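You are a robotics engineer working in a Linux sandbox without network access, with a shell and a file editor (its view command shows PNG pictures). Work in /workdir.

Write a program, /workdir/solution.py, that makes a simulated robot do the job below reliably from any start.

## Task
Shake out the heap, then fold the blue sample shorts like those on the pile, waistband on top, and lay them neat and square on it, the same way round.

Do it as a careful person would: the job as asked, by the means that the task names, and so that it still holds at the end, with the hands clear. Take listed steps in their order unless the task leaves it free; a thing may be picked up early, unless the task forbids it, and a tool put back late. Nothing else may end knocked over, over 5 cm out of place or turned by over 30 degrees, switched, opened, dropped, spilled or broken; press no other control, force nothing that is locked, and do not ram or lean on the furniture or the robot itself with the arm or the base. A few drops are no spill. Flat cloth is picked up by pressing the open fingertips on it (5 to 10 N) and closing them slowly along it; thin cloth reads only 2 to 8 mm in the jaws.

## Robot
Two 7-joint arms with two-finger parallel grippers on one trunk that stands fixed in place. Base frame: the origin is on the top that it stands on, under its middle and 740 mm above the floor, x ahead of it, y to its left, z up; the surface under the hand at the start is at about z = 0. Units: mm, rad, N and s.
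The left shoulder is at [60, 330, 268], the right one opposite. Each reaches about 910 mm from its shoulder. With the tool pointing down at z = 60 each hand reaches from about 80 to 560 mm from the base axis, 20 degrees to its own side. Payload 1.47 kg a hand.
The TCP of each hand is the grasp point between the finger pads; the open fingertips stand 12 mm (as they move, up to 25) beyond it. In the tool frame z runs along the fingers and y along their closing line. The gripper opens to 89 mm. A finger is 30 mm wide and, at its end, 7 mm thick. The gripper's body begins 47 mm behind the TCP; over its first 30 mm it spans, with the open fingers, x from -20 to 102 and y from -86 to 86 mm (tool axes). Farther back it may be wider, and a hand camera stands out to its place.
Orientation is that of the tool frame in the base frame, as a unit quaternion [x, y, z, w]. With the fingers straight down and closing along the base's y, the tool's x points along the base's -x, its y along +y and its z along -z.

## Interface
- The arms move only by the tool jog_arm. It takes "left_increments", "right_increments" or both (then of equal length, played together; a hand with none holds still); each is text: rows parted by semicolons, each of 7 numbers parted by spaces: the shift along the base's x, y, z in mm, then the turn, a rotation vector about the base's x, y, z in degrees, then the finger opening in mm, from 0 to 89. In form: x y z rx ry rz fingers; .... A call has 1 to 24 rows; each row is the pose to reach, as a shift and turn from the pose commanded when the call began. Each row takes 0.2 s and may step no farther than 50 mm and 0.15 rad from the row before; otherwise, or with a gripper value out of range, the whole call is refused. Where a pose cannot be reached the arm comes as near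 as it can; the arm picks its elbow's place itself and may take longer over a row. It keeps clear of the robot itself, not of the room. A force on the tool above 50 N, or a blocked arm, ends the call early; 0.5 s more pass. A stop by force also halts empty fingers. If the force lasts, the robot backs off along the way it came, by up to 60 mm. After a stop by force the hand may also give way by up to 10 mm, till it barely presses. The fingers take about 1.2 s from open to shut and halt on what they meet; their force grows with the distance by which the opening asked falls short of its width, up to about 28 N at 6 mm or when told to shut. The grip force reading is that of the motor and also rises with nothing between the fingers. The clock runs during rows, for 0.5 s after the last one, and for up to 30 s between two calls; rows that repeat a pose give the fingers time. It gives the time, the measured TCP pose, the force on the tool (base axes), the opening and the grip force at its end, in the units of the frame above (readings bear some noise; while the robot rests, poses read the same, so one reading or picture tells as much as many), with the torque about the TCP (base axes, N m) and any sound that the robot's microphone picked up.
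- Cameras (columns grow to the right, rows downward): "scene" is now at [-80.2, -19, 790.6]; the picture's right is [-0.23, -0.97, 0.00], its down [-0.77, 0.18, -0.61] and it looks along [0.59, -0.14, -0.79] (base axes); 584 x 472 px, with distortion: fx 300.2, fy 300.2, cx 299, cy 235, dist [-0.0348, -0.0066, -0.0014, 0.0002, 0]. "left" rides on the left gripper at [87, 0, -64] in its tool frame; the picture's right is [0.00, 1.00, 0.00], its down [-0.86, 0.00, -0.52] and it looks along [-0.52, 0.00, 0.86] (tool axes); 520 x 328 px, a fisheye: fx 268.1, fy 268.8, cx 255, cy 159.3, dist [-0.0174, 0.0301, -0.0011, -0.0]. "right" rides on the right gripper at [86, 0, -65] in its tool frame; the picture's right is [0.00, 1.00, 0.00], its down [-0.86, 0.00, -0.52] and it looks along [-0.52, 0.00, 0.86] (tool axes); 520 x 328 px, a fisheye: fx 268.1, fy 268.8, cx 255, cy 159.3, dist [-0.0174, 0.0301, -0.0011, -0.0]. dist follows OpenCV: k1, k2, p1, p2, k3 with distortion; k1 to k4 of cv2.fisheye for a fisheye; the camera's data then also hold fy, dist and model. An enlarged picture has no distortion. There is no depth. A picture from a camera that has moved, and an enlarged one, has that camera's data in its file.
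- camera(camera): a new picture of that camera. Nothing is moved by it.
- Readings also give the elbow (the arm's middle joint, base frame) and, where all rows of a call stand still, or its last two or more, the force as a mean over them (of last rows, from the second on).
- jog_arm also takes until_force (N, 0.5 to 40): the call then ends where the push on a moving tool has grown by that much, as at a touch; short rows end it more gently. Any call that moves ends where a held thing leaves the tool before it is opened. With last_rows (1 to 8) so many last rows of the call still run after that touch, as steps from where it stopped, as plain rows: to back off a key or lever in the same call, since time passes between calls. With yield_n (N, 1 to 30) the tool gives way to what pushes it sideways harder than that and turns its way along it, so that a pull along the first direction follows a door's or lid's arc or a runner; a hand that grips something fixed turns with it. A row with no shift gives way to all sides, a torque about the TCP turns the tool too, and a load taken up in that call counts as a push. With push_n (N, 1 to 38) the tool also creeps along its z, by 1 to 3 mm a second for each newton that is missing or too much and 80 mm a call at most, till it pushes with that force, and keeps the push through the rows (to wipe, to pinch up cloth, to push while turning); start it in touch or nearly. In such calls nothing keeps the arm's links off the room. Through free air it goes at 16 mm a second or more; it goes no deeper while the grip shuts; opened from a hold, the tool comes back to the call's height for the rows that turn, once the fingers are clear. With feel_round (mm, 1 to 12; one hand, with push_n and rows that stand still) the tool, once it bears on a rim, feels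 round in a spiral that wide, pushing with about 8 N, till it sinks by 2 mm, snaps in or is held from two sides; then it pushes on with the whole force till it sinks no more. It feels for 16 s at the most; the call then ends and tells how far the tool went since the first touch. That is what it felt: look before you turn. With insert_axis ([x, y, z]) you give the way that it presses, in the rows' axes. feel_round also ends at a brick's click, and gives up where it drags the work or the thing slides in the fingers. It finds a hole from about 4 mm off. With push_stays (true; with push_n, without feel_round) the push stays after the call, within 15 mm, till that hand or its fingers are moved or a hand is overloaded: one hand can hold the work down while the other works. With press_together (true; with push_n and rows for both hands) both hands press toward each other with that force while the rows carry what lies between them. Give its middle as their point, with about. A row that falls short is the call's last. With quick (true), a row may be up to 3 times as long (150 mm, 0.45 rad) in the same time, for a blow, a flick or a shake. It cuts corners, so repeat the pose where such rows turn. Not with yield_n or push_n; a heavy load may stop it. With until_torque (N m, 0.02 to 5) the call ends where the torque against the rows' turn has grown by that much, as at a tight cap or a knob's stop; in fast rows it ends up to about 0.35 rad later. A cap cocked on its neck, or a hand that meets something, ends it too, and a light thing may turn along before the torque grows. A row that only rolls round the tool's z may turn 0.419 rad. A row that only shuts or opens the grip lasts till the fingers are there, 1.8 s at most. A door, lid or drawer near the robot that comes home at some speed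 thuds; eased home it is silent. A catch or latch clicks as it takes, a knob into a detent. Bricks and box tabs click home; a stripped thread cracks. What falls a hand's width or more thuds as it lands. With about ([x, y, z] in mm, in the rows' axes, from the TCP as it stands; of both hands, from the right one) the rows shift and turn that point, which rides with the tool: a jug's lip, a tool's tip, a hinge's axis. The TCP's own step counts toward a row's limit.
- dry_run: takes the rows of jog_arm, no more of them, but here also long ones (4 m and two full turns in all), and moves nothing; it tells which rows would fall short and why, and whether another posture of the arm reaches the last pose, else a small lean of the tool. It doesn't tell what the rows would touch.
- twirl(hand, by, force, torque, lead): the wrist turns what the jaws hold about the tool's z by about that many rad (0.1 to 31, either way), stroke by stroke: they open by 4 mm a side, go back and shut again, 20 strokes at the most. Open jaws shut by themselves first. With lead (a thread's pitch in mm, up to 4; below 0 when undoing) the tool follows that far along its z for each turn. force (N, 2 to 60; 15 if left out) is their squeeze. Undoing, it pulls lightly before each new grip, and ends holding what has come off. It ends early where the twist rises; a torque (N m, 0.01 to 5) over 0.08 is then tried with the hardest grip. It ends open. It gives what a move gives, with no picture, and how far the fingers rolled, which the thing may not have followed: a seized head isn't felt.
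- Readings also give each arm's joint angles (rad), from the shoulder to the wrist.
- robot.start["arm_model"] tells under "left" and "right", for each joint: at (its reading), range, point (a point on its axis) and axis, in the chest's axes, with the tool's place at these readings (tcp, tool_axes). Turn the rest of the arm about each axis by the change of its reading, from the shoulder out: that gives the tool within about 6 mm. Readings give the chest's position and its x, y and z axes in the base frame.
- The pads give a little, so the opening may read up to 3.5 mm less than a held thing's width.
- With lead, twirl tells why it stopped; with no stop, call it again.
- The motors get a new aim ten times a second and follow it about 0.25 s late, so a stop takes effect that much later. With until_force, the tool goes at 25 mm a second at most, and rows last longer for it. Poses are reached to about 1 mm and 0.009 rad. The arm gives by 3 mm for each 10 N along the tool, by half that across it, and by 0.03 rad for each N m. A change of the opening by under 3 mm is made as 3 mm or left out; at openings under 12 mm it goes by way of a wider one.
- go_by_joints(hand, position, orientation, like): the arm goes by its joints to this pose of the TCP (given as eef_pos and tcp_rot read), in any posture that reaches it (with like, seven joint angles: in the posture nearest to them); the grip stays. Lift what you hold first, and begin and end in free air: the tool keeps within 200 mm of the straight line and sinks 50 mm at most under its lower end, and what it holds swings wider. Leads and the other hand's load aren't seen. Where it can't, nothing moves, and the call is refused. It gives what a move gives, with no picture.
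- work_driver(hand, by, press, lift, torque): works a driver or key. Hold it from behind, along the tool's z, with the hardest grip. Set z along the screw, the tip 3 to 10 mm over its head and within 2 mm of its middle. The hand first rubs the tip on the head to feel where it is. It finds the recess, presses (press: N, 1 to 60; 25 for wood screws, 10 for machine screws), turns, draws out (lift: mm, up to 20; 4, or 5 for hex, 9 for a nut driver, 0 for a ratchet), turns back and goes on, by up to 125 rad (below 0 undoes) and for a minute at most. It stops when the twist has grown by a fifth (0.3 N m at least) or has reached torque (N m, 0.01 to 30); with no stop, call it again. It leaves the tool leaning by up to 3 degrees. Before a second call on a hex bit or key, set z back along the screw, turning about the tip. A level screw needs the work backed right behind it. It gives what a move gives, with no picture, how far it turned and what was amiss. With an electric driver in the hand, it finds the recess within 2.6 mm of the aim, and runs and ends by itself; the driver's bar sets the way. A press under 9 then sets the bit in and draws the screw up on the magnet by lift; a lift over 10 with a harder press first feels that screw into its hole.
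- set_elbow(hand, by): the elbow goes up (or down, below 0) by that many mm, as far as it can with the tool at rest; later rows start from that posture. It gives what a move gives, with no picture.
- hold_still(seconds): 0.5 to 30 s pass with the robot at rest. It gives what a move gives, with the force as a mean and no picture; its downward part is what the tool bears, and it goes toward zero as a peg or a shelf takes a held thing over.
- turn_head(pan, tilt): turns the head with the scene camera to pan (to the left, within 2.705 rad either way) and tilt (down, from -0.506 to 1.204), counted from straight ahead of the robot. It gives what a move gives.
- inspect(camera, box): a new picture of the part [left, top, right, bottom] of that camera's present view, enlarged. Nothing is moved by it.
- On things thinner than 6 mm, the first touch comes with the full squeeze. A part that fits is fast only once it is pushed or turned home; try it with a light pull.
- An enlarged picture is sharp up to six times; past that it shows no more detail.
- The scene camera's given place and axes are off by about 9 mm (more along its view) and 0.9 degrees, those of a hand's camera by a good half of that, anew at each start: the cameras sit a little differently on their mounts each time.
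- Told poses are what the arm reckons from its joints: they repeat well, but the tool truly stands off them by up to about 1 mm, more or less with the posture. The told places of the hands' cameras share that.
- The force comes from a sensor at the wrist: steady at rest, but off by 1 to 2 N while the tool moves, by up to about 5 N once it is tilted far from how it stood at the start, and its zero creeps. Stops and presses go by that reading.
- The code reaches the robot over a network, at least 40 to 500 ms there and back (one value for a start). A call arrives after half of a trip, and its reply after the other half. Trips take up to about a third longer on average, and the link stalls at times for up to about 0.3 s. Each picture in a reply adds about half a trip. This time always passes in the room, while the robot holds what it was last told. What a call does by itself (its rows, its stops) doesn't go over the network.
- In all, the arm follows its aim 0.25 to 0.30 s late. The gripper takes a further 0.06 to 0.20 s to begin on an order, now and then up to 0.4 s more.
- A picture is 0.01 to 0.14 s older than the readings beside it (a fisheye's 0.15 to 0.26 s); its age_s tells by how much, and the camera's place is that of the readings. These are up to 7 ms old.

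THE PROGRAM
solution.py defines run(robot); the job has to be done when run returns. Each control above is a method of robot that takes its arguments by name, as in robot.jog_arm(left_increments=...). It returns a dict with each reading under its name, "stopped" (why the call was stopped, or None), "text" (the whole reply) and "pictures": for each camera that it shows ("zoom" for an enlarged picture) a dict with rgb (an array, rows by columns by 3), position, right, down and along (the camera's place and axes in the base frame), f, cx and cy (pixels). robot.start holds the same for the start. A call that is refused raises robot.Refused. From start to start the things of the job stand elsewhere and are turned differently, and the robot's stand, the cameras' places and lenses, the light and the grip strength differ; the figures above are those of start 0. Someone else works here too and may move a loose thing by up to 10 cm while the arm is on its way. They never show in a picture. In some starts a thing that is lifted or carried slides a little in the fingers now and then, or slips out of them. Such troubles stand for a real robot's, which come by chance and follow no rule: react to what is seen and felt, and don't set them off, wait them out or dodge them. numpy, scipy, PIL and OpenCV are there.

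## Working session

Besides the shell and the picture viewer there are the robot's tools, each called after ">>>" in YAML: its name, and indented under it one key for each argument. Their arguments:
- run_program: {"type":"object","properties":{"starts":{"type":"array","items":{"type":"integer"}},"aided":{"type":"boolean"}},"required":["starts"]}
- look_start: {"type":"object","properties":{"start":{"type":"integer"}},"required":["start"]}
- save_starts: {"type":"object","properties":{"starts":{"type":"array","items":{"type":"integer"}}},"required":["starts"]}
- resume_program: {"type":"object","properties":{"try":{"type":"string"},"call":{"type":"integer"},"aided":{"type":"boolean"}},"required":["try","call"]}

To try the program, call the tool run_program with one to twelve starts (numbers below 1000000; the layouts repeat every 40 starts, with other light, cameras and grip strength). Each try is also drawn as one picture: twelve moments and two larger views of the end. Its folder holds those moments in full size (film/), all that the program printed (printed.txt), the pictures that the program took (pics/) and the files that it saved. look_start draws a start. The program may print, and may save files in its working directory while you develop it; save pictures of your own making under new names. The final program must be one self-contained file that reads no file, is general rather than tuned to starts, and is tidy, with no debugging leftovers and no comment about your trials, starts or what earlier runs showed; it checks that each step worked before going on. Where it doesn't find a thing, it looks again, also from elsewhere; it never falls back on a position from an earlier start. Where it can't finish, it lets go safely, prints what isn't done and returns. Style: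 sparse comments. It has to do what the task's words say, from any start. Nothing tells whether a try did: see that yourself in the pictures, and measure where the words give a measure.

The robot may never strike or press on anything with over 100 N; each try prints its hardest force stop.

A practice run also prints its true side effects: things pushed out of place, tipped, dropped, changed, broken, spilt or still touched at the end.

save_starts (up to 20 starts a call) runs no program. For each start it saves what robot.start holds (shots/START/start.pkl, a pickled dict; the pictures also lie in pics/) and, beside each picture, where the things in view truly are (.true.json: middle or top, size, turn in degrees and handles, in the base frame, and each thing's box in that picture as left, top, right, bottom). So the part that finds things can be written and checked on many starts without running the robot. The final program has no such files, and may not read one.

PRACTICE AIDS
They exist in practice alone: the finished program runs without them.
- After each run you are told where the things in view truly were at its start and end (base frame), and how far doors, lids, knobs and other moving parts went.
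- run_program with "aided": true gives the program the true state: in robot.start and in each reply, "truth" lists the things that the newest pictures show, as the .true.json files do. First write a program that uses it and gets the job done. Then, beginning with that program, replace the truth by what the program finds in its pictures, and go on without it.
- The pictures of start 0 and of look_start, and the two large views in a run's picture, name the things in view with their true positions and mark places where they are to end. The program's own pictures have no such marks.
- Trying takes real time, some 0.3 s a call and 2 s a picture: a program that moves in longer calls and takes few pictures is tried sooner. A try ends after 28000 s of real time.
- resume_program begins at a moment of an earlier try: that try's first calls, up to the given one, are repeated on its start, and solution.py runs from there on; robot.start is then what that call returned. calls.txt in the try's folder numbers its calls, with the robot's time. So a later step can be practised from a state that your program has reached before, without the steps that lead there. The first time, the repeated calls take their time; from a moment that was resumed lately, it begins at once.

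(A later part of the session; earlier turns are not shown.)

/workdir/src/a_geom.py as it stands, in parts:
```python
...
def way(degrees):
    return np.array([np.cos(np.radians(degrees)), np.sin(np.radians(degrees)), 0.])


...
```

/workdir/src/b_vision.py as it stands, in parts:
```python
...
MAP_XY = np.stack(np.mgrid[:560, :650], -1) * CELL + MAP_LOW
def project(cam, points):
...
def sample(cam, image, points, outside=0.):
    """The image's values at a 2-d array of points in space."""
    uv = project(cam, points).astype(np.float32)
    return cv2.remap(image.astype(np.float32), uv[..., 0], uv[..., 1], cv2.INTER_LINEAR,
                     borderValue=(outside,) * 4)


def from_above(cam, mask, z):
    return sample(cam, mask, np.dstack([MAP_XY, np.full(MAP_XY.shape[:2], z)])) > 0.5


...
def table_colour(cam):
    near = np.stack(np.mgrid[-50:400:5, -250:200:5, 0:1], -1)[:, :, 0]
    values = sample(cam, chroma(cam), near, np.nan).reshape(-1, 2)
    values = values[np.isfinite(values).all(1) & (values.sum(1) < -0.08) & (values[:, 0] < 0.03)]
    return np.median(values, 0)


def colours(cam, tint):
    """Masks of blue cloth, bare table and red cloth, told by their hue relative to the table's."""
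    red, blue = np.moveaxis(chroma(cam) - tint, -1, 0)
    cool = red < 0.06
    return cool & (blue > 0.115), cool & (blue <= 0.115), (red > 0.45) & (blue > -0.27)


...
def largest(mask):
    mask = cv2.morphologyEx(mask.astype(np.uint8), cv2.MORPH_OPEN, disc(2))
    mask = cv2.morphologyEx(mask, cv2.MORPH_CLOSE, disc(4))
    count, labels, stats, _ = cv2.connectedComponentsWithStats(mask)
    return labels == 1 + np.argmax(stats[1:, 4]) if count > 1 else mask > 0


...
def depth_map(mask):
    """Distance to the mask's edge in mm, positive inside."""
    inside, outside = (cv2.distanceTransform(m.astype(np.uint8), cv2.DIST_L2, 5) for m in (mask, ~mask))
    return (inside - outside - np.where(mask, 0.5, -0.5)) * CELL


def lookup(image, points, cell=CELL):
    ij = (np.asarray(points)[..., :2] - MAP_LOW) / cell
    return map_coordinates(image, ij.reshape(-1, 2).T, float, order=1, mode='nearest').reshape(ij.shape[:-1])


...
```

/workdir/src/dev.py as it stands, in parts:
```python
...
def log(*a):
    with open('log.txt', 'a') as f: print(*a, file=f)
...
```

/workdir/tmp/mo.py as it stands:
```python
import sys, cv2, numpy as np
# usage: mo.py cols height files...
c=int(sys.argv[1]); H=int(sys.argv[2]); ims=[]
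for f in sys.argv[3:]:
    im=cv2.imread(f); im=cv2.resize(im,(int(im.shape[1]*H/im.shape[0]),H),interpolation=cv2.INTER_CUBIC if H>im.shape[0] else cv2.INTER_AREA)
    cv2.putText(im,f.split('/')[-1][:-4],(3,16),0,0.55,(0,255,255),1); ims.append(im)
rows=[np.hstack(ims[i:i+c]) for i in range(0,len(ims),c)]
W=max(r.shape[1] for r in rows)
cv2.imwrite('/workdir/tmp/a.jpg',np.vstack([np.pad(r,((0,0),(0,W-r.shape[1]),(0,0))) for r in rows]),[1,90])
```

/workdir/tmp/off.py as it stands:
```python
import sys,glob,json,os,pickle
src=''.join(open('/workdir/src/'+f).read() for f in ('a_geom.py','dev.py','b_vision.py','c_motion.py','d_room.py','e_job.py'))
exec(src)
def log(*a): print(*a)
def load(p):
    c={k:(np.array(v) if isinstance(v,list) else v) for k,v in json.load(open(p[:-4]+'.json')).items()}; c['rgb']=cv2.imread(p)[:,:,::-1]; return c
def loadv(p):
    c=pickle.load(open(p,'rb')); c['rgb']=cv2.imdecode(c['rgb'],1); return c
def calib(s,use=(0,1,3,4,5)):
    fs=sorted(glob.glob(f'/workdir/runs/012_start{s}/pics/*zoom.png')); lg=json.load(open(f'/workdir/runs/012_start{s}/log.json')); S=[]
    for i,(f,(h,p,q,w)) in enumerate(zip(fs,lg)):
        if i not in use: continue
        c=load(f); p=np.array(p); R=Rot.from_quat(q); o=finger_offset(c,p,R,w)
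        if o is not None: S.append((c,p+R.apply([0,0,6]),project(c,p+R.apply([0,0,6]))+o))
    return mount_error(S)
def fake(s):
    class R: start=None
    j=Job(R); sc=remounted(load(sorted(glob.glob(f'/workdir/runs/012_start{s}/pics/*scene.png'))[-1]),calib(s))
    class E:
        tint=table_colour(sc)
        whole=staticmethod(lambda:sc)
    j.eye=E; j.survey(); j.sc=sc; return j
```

View /workdir/tmp/a.jpg

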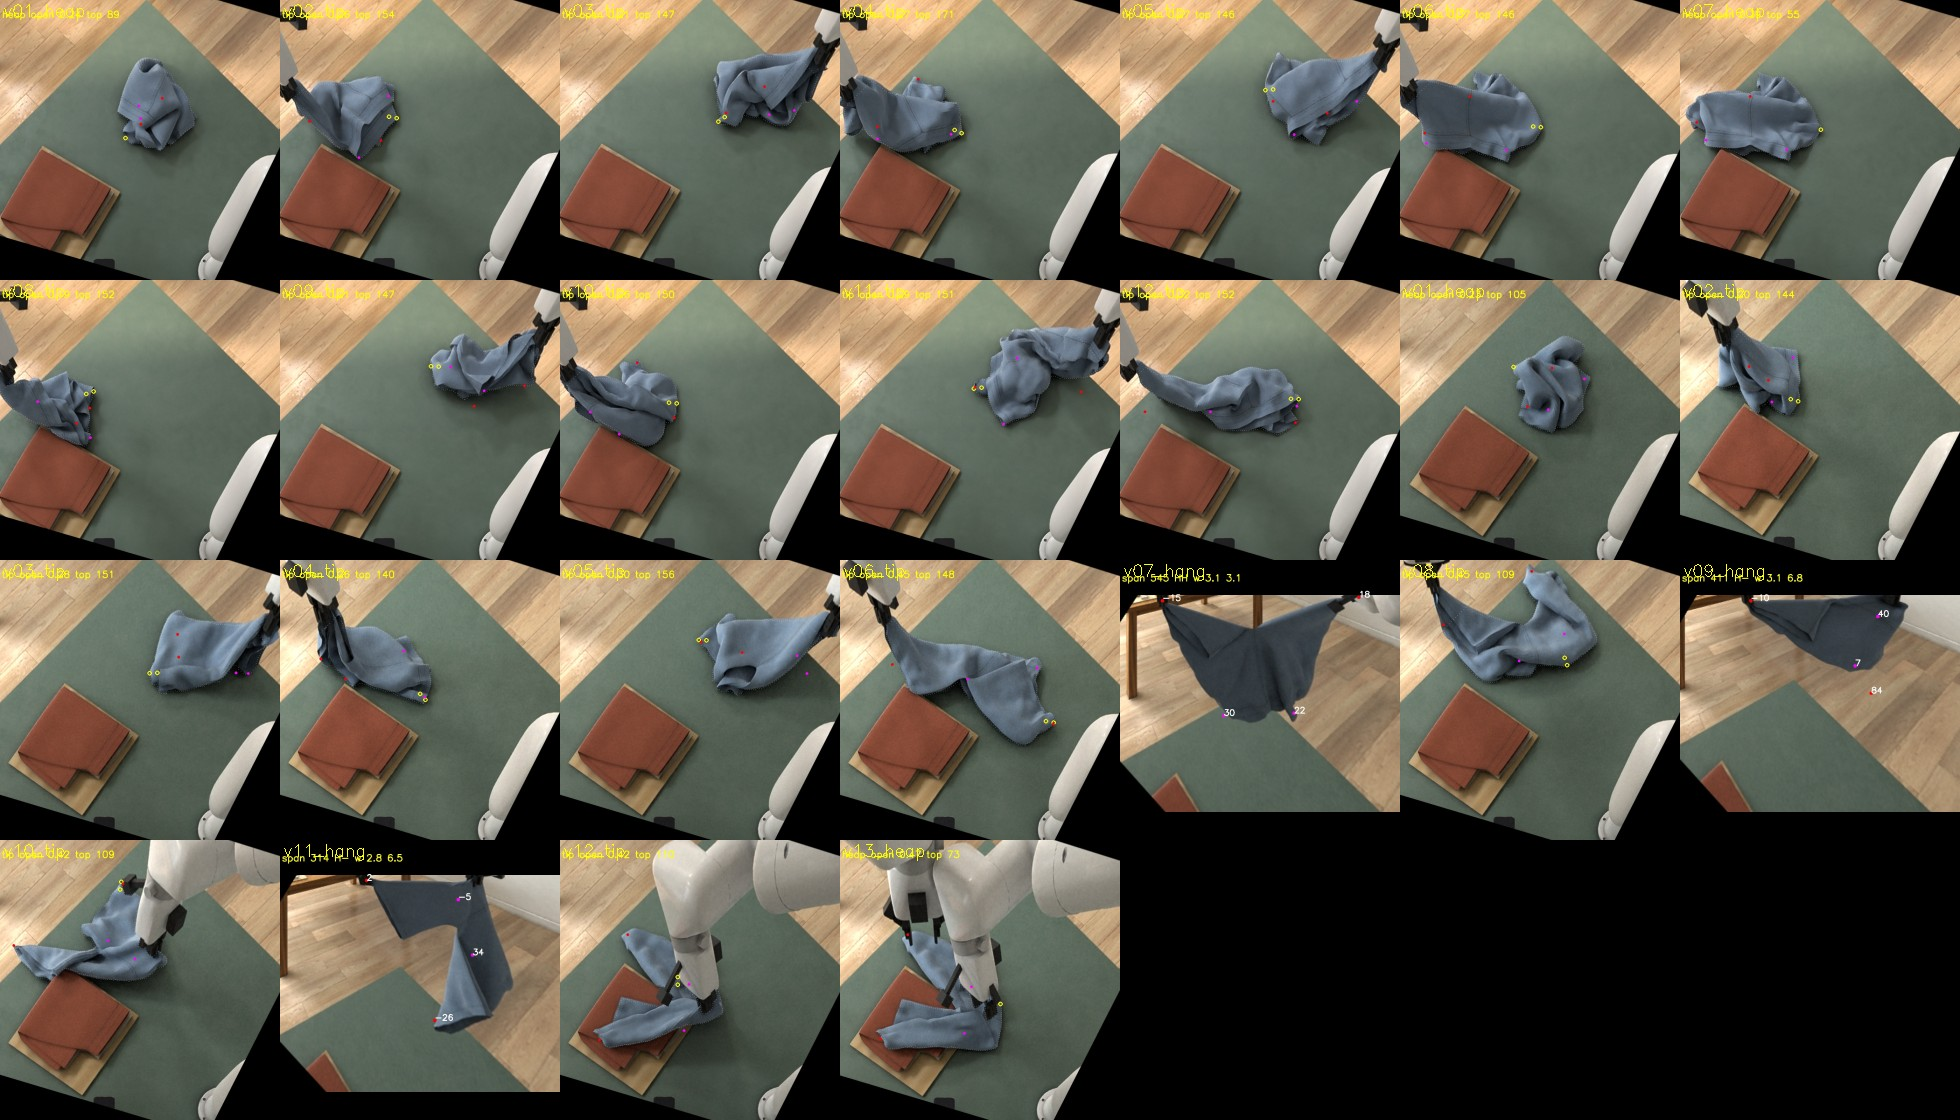

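View /workdir/runs/014_start1/film.png

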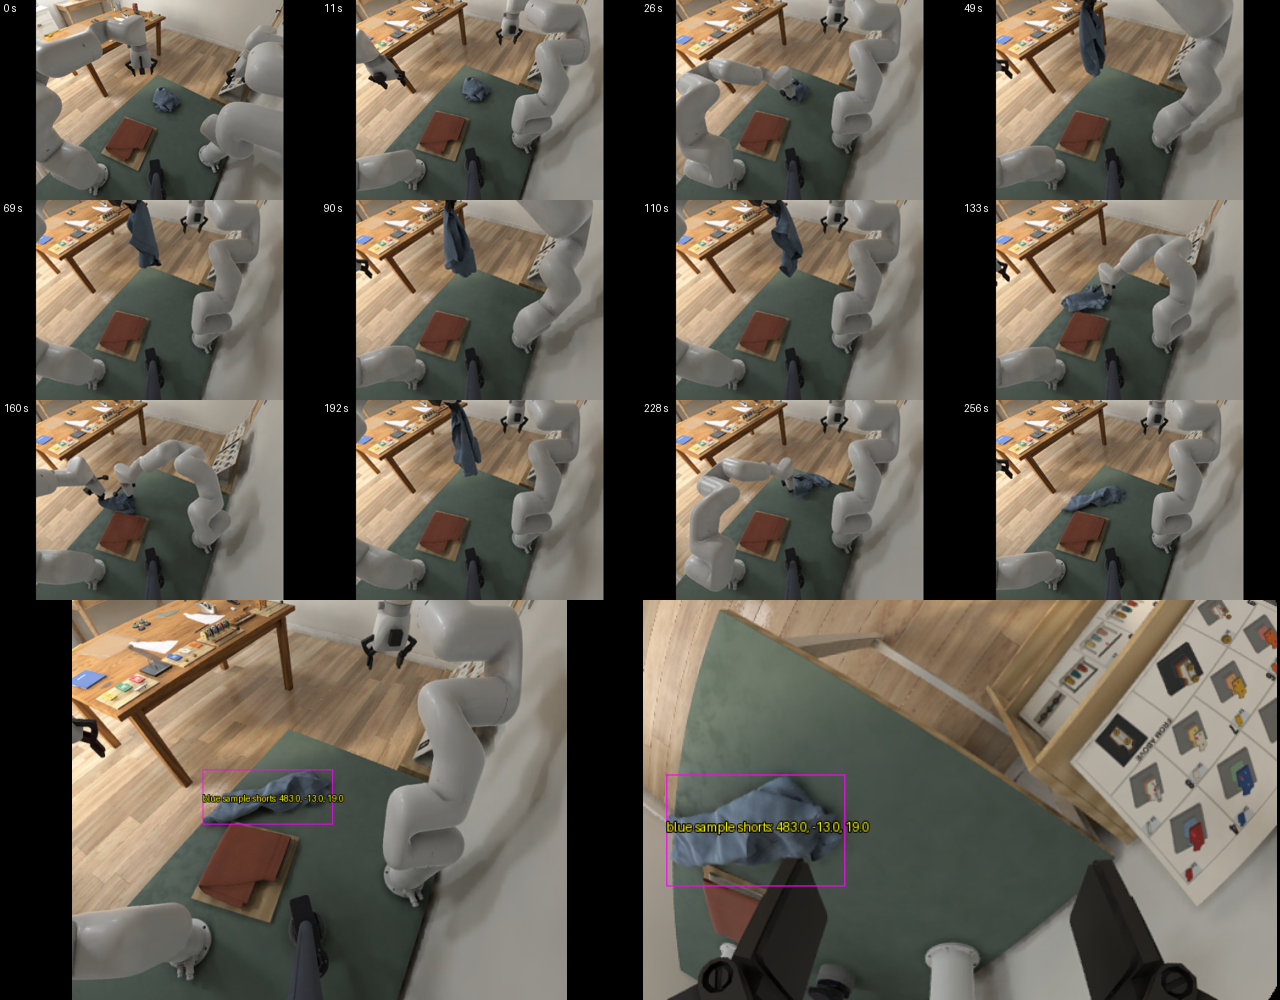

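```bash
cd /workdir; sed -n 15,50p runs/014_start1/log.txt | cut -c1-175; echo; tail -22 runs/014_start3/log.txt | cut -c1-175
```

```text
table [ 842. -118.    0.] 135.0 797.6164491784258 pile [231. 146.   0.] 149.22500851425806 1.7673588078814024
   truth open 0.24 top 89.0 corners [[550, -163, 1], [476, -102, 1], [492, -101, 15], [528, -96, 1]] neck [455.0, -100.0, 41.0]
l t19.4 [448. -76.  70.] err [ 0. -0.  0.] face -57 [0. 0.] F [ 0. -0.  0.] w 54.8 g 0.0 q 0.5 0.5 0.4 1.8 -0.3 0.8 -0.0 el-599 29s
l t20.7 [448. -76.  34.] err [ 0.  0. -0.] face -57 [ 0. -0.] F [ 0. -0.  1.] w 55.2 g 0.5 q 0.5 0.6 0.3 1.9 -0.3 0.7 -0.0 el-602 39s
l t25.5 [448. -76.  34.] err [ 2. -2. -5.] face -57 [ 0. -1.] F [0. 0. 8.] w 10.8 g 23.4 q 0.5 0.6 0.3 1.9 -0.3 0.7 -0.0 el-603 82s
arrange 17 None [505. -80.   0.] 0.0
arrange 14 None [ 460. -155.    0.] 90.0
l t28.1 [505. -80. 600.] err [-2.  2. -5.] face -43 [ 29. -27.] F [ 0. -0. -3.] w 7.9 g 26.6 q 0.4 0.1 0.4 1.1 -0.1 1.2 0.0 el-574 117s
l t30.4 [504. -78. 595.] err [-0. -1. -0.] face -43 [ 29. -27.] F [ 0.  0. -3.] w 7.7 g 26.6 q 0.4 0.1 0.4 1.1 -0.1 1.2 0.0 el-574 143s
l t34.2 [460. 225. 150.] err [0. 0. 1.] face -43 [ 0. -0.] F [ 0. -0. -0.] w 7.7 g 26.2 q 0.2 -0.1 0.1 2.4 0.0 0.8 -0.5 el-574 173s
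   truth open 0.26 top 154.0 corners [[429, 12, 2], [484, 216, 98], [380, 75, 27], [556, -9, 2]] neck [474.0, -18.0, 9.0]
r t36.6 [497. -11.  70.] err [-0.  1.  0.] face 80 [0. 0.] F [-0.  0. -0.] w 54.8 g 0.1 q 0.3 0.5 0.4 1.9 -0.2 0.8 -0.6 el-257 189s
r t37.7 [497. -11.  34.] err [ 1.  0. -0.] face 80 [0. 0.] F [-0.  0.  1.] w 54.8 g 0.1 q 0.3 0.5 0.4 1.9 -0.3 0.7 -0.6 el-274 201s
r t42.1 [498. -11.  34.] err [ 2.  0. -4.] face 80 [0. 0.] F [1. 0. 6.] w 5.9 g 19.8 q 0.3 0.6 0.3 1.9 -0.3 0.7 -0.6 el-276 257s
length 267.9230299918243 HW
l t44.3 [460. 224. 151.] err [0. 1. 0.] face -43 [-0. -0.] F [-0. -0. -0.] w 49.9 g 0.1 q 0.2 -0.1 0.1 2.4 0.0 0.9 -0.5 el-574 281s
l t45.9 [450. 420. 380.] err [-1.  0. -1.] face 13 [0. 0.] F [ 0. -0.  0.] w 88.9 g 0.2 q -0.1 -0.3 -0.1 1.9 -0.0 1.5 0.0 el-546 295s
arrange 13 None [520. -65.   0.] 0.0
arrange 7 None [475.  -5.   0.] -80.0
r t48.9 [520. -65. 600.] err [-2.  0. -5.] face 30 [26. 15.] F [-0.  0. -3.] w 5.3 g 17.4 q 0.2 0.0 0.4 1.1 -0.0 1.5 0.0 el-153 324s
r t52.2 [518. -65. 595.] err [ 0. -1.  0.] face 30 [26. 15.] F [-0.  0. -3.] w 5.3 g 17.4 q 0.2 0.0 0.4 1.1 -0.0 1.5 0.0 el-152 349s
r t55.2 [ 541. -379.  150.] err [-0. -0.  1.] face 30 [-4.  1.] F [-0.  0. -0.] w 5.3 g 17.3 q -0.2 0.2 0.1 2.0 -0.0 1.0 -0.6 el-159 370s
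   truth open 0.21 top 147.0 corners [[583, -284, 2], [508, -174, 2], [503, -297, 27], [515, -369, 85]] neck [526.0, -384.0, 125.0]
l t58.5 [ 495. -171.   70.] err [-0.  0. -1.] face -56 [0. 0.] F [ 0. -0.  0.] w 54.8 g 0.1 q 0.6 0.9 0.4 1.3 -0.3 1.1 0.0 el-585 391s
l t59.5 [ 495. -171.   34.] err [ 0. -1.  1.] face -56 [0. 0.] F [-0. -0.  2.] w 55.2 g 0.3 q 0.6 0.9 0.4 1.3 -0.3 1.0 0.0 el-584 397s
l t63.9 [ 495. -171.   35.] err [ 1. -1.  1.] face -56 [ 1. -0.] F [-0. -0.  8.] w 9.9 g 25.0 q 0.6 0.9 0.3 1.3 -0.3 1.0 0.0 el-585 449s
length 240.14768372815922 H-
r t65.5 [ 540. -380.  150.] err [0. 0. 0.] face 30 [-4.  1.] F [-0.  0.  0.] w 49.9 g 0.0 q -0.2 0.2 0.1 2.0 -0.0 1.0 -0.6 el-159 465s
r t67.2 [ 640. -440.  380.] err [ 0. -0.  0.] face -11 [ 3. -1.] F [-0.  0. -0.] w 88.9 g 0.0 q -0.2 0.4 -0.0 1.1 0.0 1.6 -0.0 el-190 483s
arrange 17 None [505. -80.   0.] 0.0
arrange 14 None [ 460. -155.    0.] 90.0
l t69.4 [505. -80. 600.] err [-1.  2. -8.] face -43 [ 29. -27.] F [ 0. -1. -4.] w 7.7 g 19.1 q 0.4 0.1 0.4 1.1 -0.1 1.2 0.0 el-574 501s
l t72.6 [504. -78. 592.] err [-0. -0.  2.] face -43 [ 29. -27.] F [ 0. -0. -2.] w 7.7 g 18.7 q 0.4 0.1 0.4 1.1 -0.1 1.2 0.0 el-574 520s
l t75.6 [460. 225. 150.] err [0. 0. 0.] face -43 [ 0. -0.] F [ 0. -0. -1.] w 7.7 g 18.4 q 0.2 -0.1 0.1 2.4 0.0 0.8 -0.5 el-574 534s
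   truth open 0.27 top 171.0 corners [[604, 77, 2], [469, 193, 34], [434, 193, 4], [447, -17, 3]] neck [413.0, 61.0, 2.0]
r t78.0 [459. -28.  70.] err [-0.  0.  0.] face 66 [ 0. -0.] F [-0.  0.  0.] w 54.8 g 0.1 q 0.3 0.3 0.4 2.1 -0.2 0.7 -0.4 el-232 547s

r t114.3 [ 402. -450.  531.] err [-1.  0. -0.] face 105 [-0. -0.] F [-0.  3. -1.] w 3.6 g 24.6 q 0.0 -0.2 -0.3 1.3 -0.1 2.0 -2.1 el-260 631s
   truth open 0.27 top 539.0 corners [[305, 81, 486], [343, -308, 208], [406, -474, 511], [418, -259, 426]] neck [395.0, -367.0, 520.0]
hang span 537.6262642393878 length 394.0 lowest [-161.  388.] area 94620 HW
arrange 1 (1, [{'right': (-50, np.float64(-107.33165063821238), 400), 'left': (-50, np.float64(430.29461360117534), np.float64(400.0))}, {'right': (80, np.float64(-107.3316506
l t117.4 [365. 367. 400.] err [-1.  0. -1.] face -58 [-2. -0.] F [-1. -3. -0.] w 2.0 g 9.3 q 0.2 -0.5 -0.2 2.0 -0.1 1.7 -1.0 el-158 647s
r t117.4 [ 272. -162.  400.] err [ 0.  0. -1.] face 85 [-2. -2.] F [ 1.  3. -1.] w 3.6 g 25.0 q 0.1 -0.7 0.3 2.1 0.2 1.8 -1.1 el-114 647s
l t121.3 [657.  65. 110.] err [1. 0. 2.] face -58 [0. 0.] F [-0.  0. -0.] w 2.0 g 9.1 q 0.4 0.8 -0.0 1.3 0.0 1.1 -0.6 el-477 670s
r t121.3 [ 607. -221.  110.] err [ 1. -0.  2.] face 85 [-0. -0.] F [-0.  0. -1.] w 3.6 g 25.2 q -0.0 0.4 0.3 1.8 -0.1 0.9 -1.2 el-430 670s
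l t124.0 [658.  65. 112.] err [-0. -1. -1.] face -58 [-0.  0.] F [-0.  0.  0.] w 49.6 g 0.1 q 0.4 0.8 -0.0 1.3 0.0 1.1 -0.6 el-477 683s
l t126.2 [450. 420. 380.] err [-0.  0.  0.] face 13 [0. 0.] F [0. 0. 0.] w 88.4 g 0.1 q 0.1 -0.3 -0.3 1.9 -0.1 1.5 0.1 el-231 693s
   truth open 0.13 top 120.0 corners [[542, -109, -393], [683, -246, -234], [605, -247, 92], [558, -220, -140]] neck [573.0, -206.0, 13.0]
RETRY the shorts are not in view
l t129.5 [450. 420. 380.] err [ 0. -0.  0.] face 13 [0. 0.] F [-0.  0.  0.] w 49.6 g 0.1 q 0.1 -0.3 -0.3 1.9 -0.1 1.5 0.1 el-232 710s
r t129.5 [ 607. -222.  111.] err [ 0. -1.  0.] face 85 [-0. -0.] F [-0. -0. -0.] w 49.6 g 0.0 q -0.0 0.4 0.3 1.8 -0.1 0.9 -1.2 el-430 710s
l t132.1 [450. 420. 380.] err [-0.  0.  0.] face 13 [ 0. -0.] F [-0.  0.  0.] w 88.4 g 0.0 q 0.1 -0.3 -0.3 1.9 -0.1 1.5 0.1 el-233 711s
r t132.1 [ 640. -440.  380.] err [-1.  0.  0.] face -11 [ 3. -0.] F [-0. -0. -0.] w 88.4 g 0.1 q -0.2 0.4 -0.0 1.1 0.0 1.6 -0.0 el-425 711s
   truth open 0.49 top -690.0 corners [[566, -53, -738], [706, -210, -739], [772, -460, -729], [556, -328, -720]] neck [661.0, -400.0, -734.0]
RETRY the shorts are not in view
l t134.4 [450. 420. 380.] err [ 0.  0. -0.] face 13 [ 0. -0.] F [0. 0. 0.] w 49.6 g 0.1 q 0.1 -0.3 -0.3 1.9 -0.1 1.5 0.1 el-233 714s
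r t134.4 [ 639. -440.  380.] err [ 0.  0. -0.] face -11 [ 3. -0.] F [-0. -0. -0.] w 49.6 g 0.0 q -0.2 0.4 -0.0 1.1 0.0 1.6 -0.0 el-425 714s
l t136.0 [450. 420. 380.] err [ 1. -0. -1.] face 13 [0. 0.] F [-0.  0.  0.] w 88.4 g 0.1 q 0.1 -0.3 -0.3 1.9 -0.1 1.5 0.1 el-233 715s
r t136.0 [ 640. -440.  380.] err [ 1.  0. -1.] face -11 [ 3. -1.] F [-0.  0.  0.] w 88.4 g 0.1 q -0.2 0.4 -0.0 1.1 0.0 1.6 -0.0 el-424 715s
```

```bash
cd /workdir; cat > tmp/lw.py <<'EOF'
import sys,re,glob
for f in sorted(glob.glob(f'runs/{sys.argv[1]}_start*/log.txt')):
    w={}; out=[]; last=None
    for l in open(f):
        m=re.match(r'([lr]) t.* w ([\d.]+) g',l)
        if m: w[m[1]]=float(m[2]); last=m[1]
        if l.startswith('length'):
            o='l' if last=='r' else 'r'; k=l.split()[2]
            out.append('%s%.1f>%d>%s%.1f'%(k['lr'.index(o)],w[o],float(l.split()[1]),k['lr'.index(last)],w[last]))
    print(f.split('/')[1],' '.join(out))
EOF
python3 tmp/lw.py 014; python3 tmp/mo.py 6 330 runs/014_start25/v*.jpg runs/014_start0/v0[2-9]*.jpg | head
```

```text
014_start0 -5.5>263>H3.5 -3.1>260>H2.7 -2.0>277>H3.5 H3.5>427>H6.2 H5.9>394>H8.6 H3.5>474>H3.1
014_start1 H7.7>267>W5.9 -5.3>240>H9.9 -7.7>279>W5.9 W5.3>270>H7.3 H6.4>326>-6.8 -5.3>211>H6.4 -4.8>255>W5.5 -4.4>265>H4.0 H3.5>302>H4.4 H4.0>430>W7.3
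014_start13 -6.8>258>W11.2 W9.6>280>-7.2 -6.4>301>W9.6 W7.5>288>-7.5 -6.8>321>-8.8 -6.0>284>H4.0 H4.0>312>W6.8 W6.4>336>H4.0 H3.6>450>W6.4 W5.6>355>H4.0
014_start22 -5.9>188>-3.5 -3.2>266>W8.1 -7.3>307>H7.3 H5.9>237>W8.9 W6.8>267>H6.8
014_start25 -4.8>277>W6.7 W5.2>341>H8.4 H2.7>482>W8.0 W5.2>375>H7.6 H4.4>466>W4.8
014_start3 W4.4>394>H7.2 -4.4>289>H2.8 H2.0>446>W3.6
014_start39 -4.8>249>H7.3 -5.9>263>-11.7 -6.8>298>-5.3 -4.8>237>H11.2 H7.3>289>H3.5 -6.4>244>H7.3 W4.4>291>-7.9 -5.9>277>W4.8 W4.8>232>W9.2 W6.4>269>H6.8
014_start5 -3.7>201>W9.3 -8.1>274>-7.1 -5.6>287>W6.8 W6.5>314>H3.1 H3.1>483>H3.7
```

View /workdir/tmp/a.jpg

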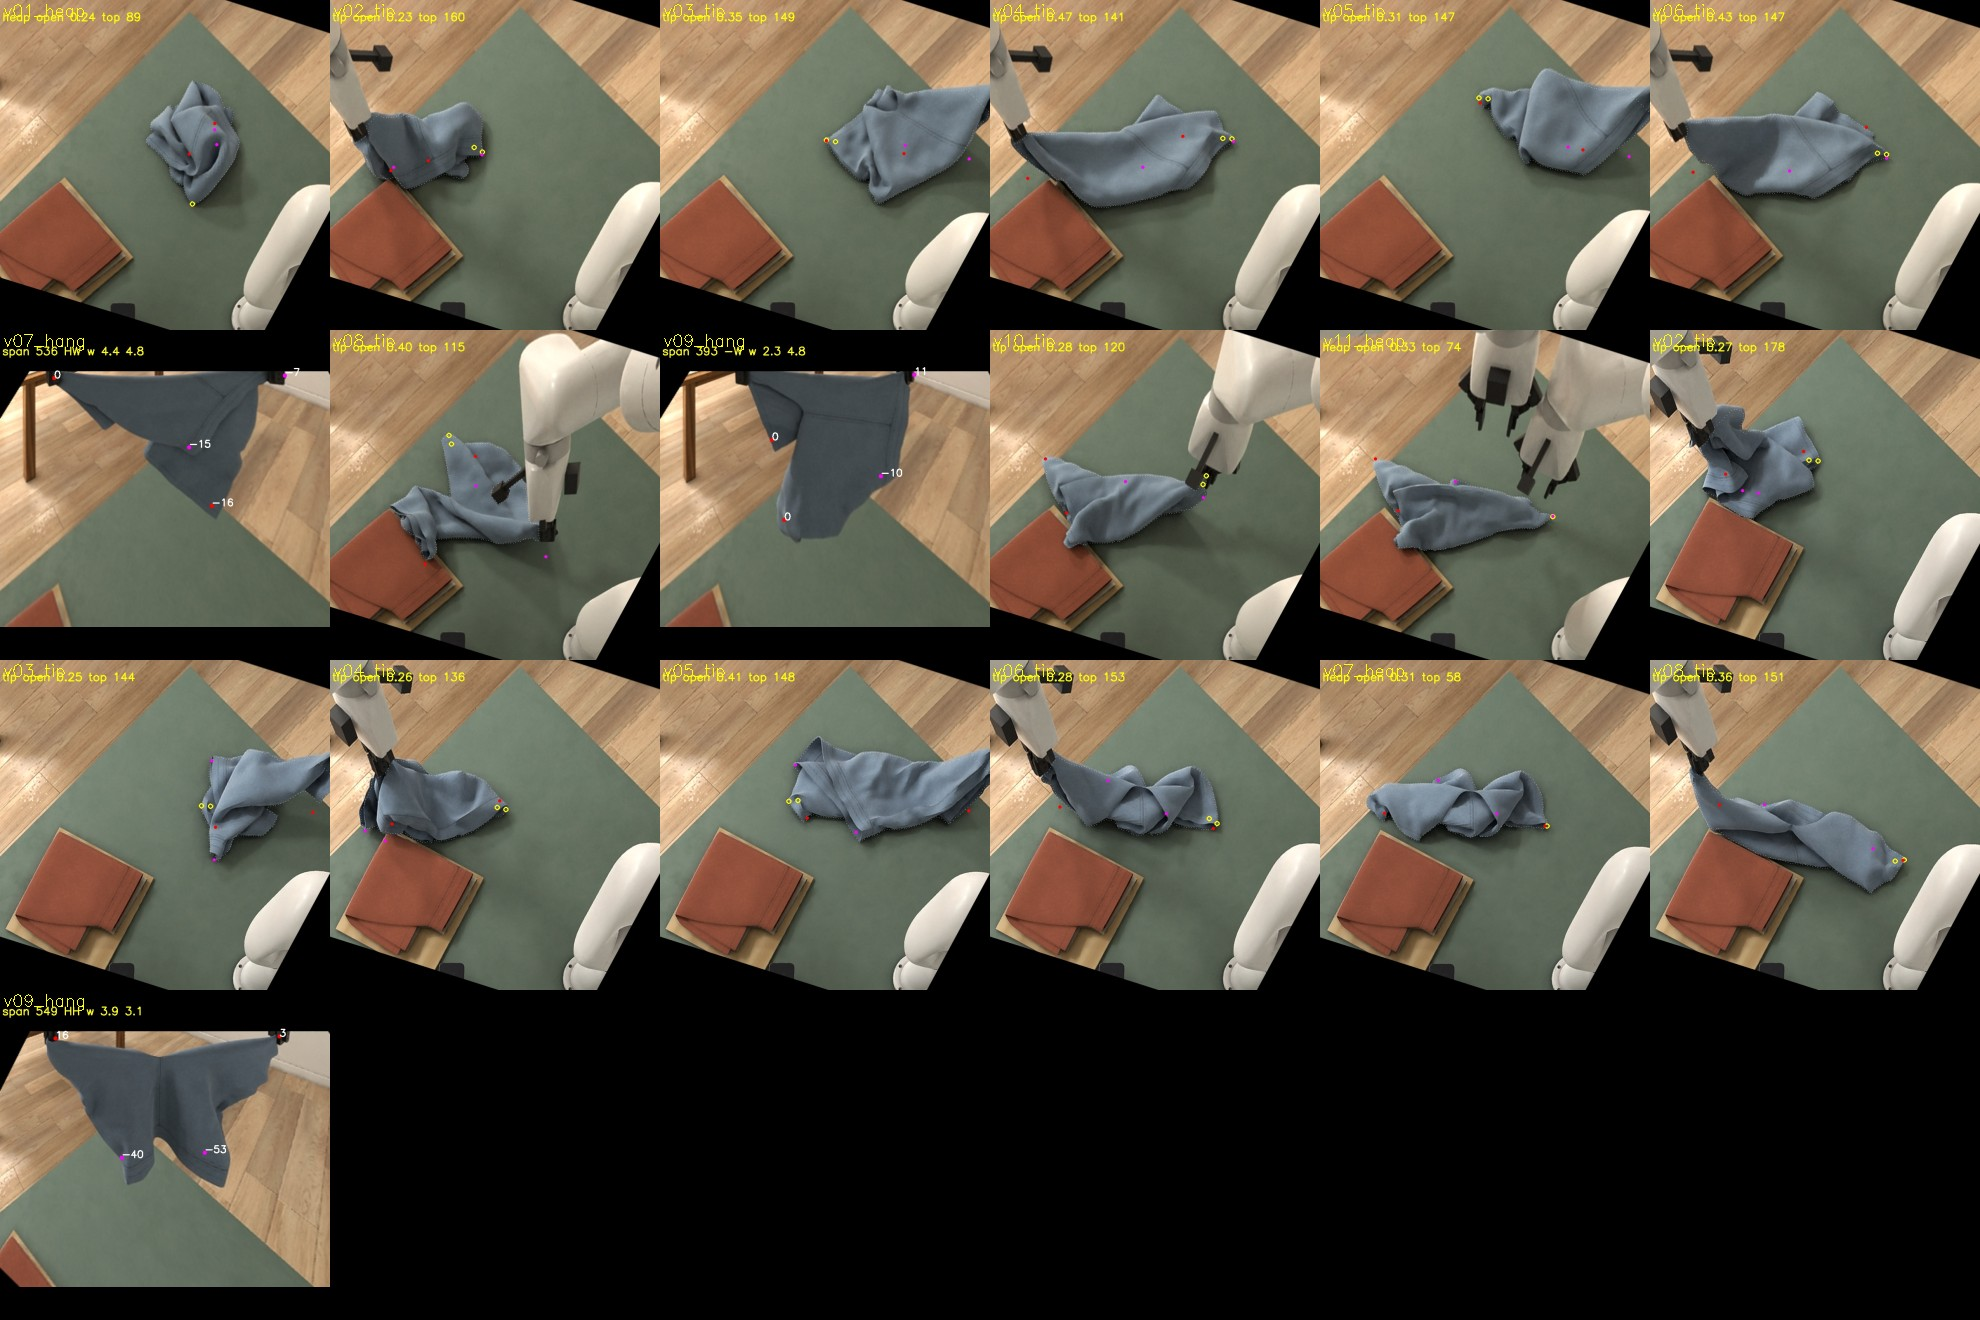

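```bash
cd /workdir; cat > tmp/t2.py <<'EOF'
exec(open('/workdir/tmp/off.py').read())
fs=['014_start1/v07_heap','014_start25/v04_tip','014_start13/v01_heap','014_start22/v01_heap','014_start39/v07_heap','014_start3/v02_tip']
ims=[]
for f in fs:
    g=glob.glob('/workdir/runs/'+f+'.pkl')
    c=loadv(g[0]); print(c['rgb'].shape,c['f'])
    t=c['truth']; uv=project(c,np.array(t['centre'],float)).astype(int)
    im=np.pad(c['rgb'],((200,200),(200,200),(0,0)))[uv[1]+200-130:uv[1]+200+130,uv[0]+200-160:uv[0]+200+160,::-1]
    ims.append(cv2.resize(im,None,fx=2,fy=2,interpolation=cv2.INTER_CUBIC))
cv2.imwrite('/workdir/tmp/a.jpg',np.vstack([np.hstack(ims[:3]),np.hstack(ims[3:])]),[1,95])
EOF
python3 tmp/t2.py
```

```text
(475, 584, 3) 627.4
(475, 584, 3) 651.3
(475, 584, 3) 697.4
(475, 584, 3) 695.3
(475, 584, 3) 626.7
(475, 584, 3) 686.6
```

View /workdir/tmp/a.jpg

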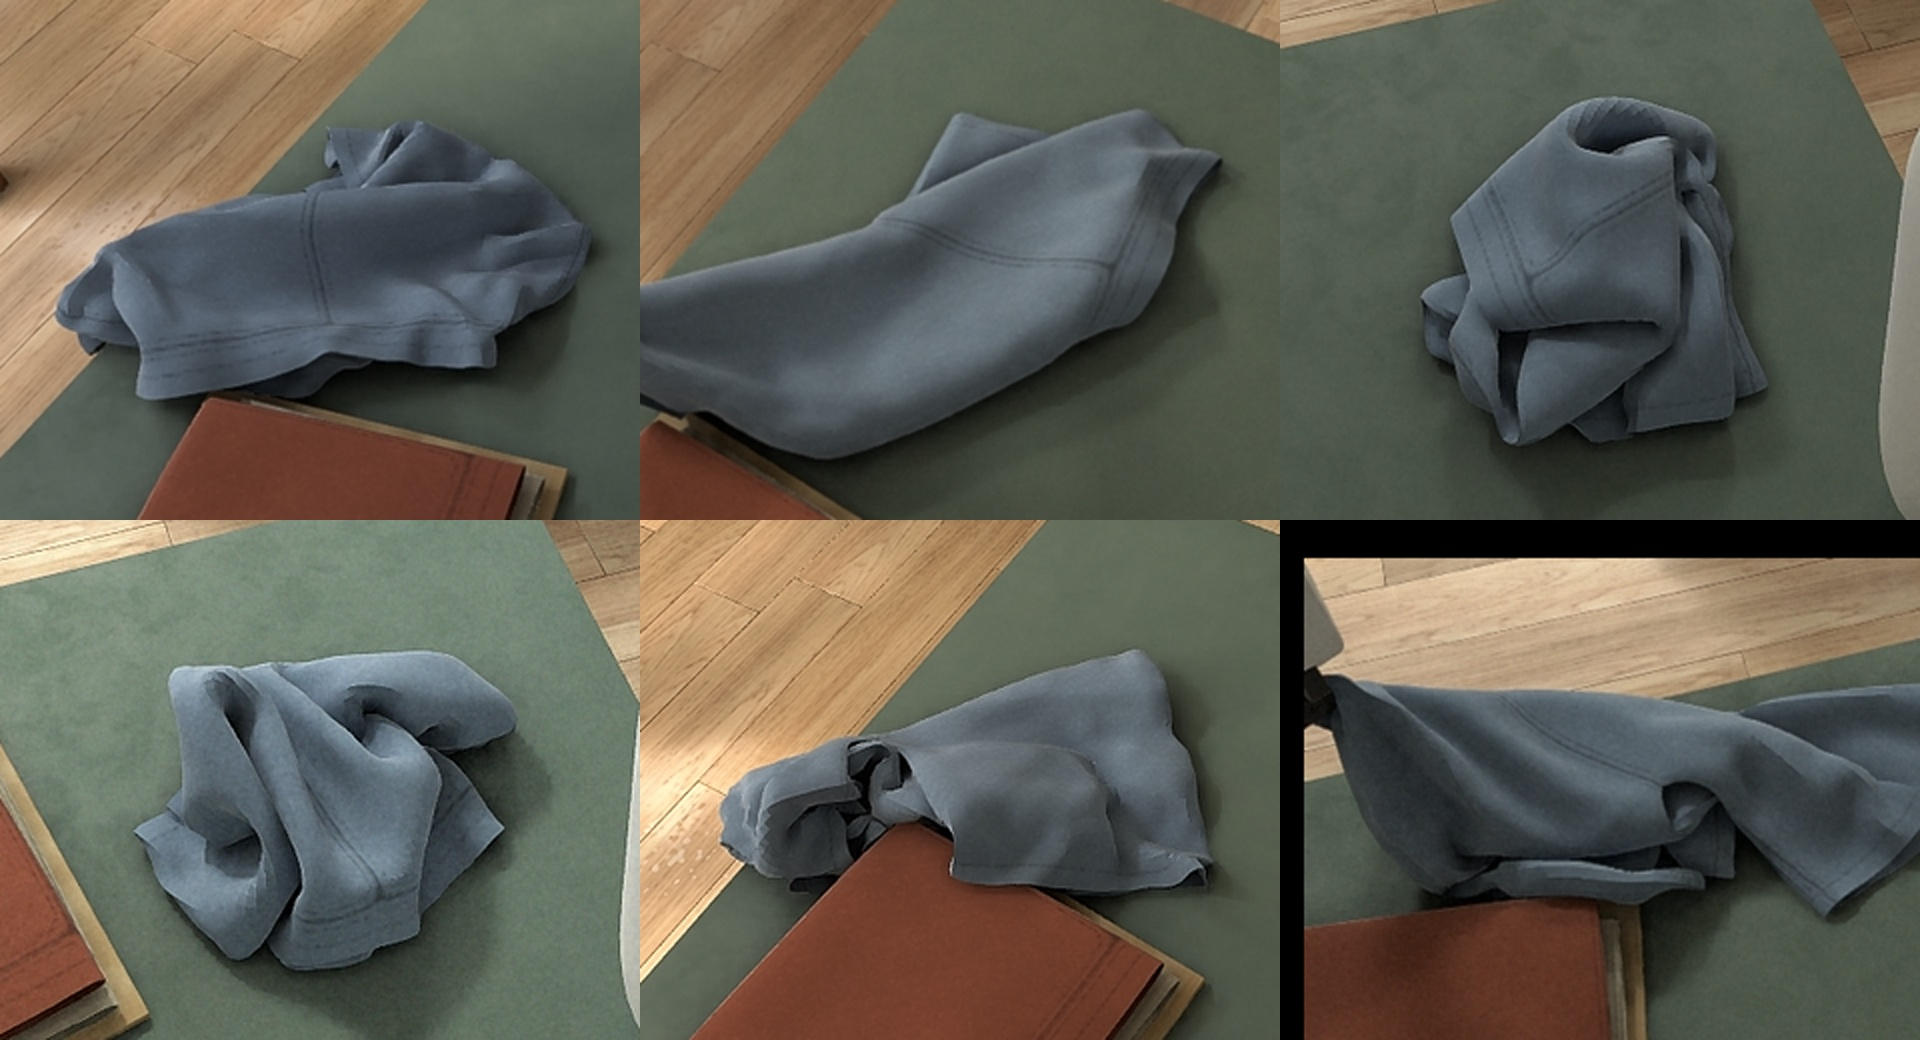

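```bash
cd /workdir; cat > tmp/wb.py <<'EOF'
exec(open('/workdir/tmp/off.py').read())
def tint_of(f):
    d=os.path.dirname(f); sc=load(sorted(glob.glob(d+'/pics/*scene.png'))[0]); return table_colour(sc)
def band_map(cams, mask, z=8, res=0.8):
    pts=MAP_XY[mask]; low=pts.min(0)-20; high=pts.max(0)+20
    grid=np.stack(np.mgrid[low[0]:high[0]:res, low[1]:high[1]:res],-1)
    P=np.dstack([grid,np.full(grid.shape[:2],z)])
    g=np.log(sample(cams[0],cams[0]['rgb'].sum(-1)+10,P,10))
    inside=lookup(depth_map(mask),grid)>3
    g=g.astype(np.float32)
    best=np.zeros(g.shape,np.float32); ang=np.zeros(g.shape,np.float32)
    n=int(14/res); kx,ky=np.mgrid[-n:n+1,-n:n+1]*res
    for a in range(0,180,10):
        d=way(a); u=kx*d[0]+ky*d[1]; v=-kx*d[1]+ky*d[0]
        k=np.exp(-v**2/2/6**2-u**2/2/1.0**2); k/=k.sum()
        s=cv2.filter2D(g,-1,k.astype(np.float32))
        def sh(im,o): 
            return cv2.warpAffine(im,np.float32([[1,0,-o*d[1]/res],[0,1,-o*d[0]/res]]),im.shape[::-1],flags=cv2.INTER_LINEAR)
        def dip(w): return np.where(inside,np.minimum(sh(s,w),sh(s,-w))-s,0)*0.5+np.where(inside,(sh(s,w)+sh(s,-w))/2-s,0)*0.5
        thin=np.clip(dip(2.5),0,0.06)
        for sg in (1,-1):
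            for sc in (0.7,0.85,1.0,1.15):
                m=np.minimum(np.minimum(sh(thin,sg*17*sc)*1.5,np.maximum(thin,sh(thin,sg*0.7))),np.maximum(sh(thin,-sg*5*sc),sh(thin,-sg*6*sc)))
                up=m>best; best[up]=m[up]; ang[up]=a+(0 if sg>0 else 180)
    return grid,g,best,ang
if __name__=='__main__':
    fs=['014_start1/v07_heap','014_start25/v04_tip','014_start13/v01_heap','014_start22/v01_heap','014_start39/v07_heap','014_start3/v02_tip','013_start0/v04_hems','013_start39/v04_hems']
    ims=[]
    for f in fs:
        f='/workdir/runs/'+f+'.pkl'; c=loadv(f); m=largest(from_above(c,colours(c,tint_of(f))[0],8))
        t=_time.time(); grid,g,b,a=band_map([c],m); print(_time.time()-t,b.max())
        hp=np.clip(128+(g-cv2.GaussianBlur(g,(0,0),4))*900,0,255).astype(np.uint8)
        im=cv2.cvtColor(hp,cv2.COLOR_GRAY2BGR); im[b>0.012]=(0,255,255); im[b>0.02]=(0,0,255)
        im=im[::-1,::-1][:480,:480]; ims.append(np.pad(im,((0,480-im.shape[0]),(0,480-im.shape[1]),(0,0))))
    cv2.imwrite('/workdir/tmp/a.jpg',np.vstack([np.hstack(ims[:4]),np.hstack(ims[4:])]),[1,92])
EOF
python3 tmp/wb.py
```

```text
0.5057299137115479 0.032990307
0.6212553977966309 0.038365718
0.2702007293701172 0.058713347
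0.29734373092651367 0.052937686
0.3683280944824219 0.06
0.5255594253540039 0.059999995
0.508065938949585 0.04848078
0.7107162475585938 0.06
```

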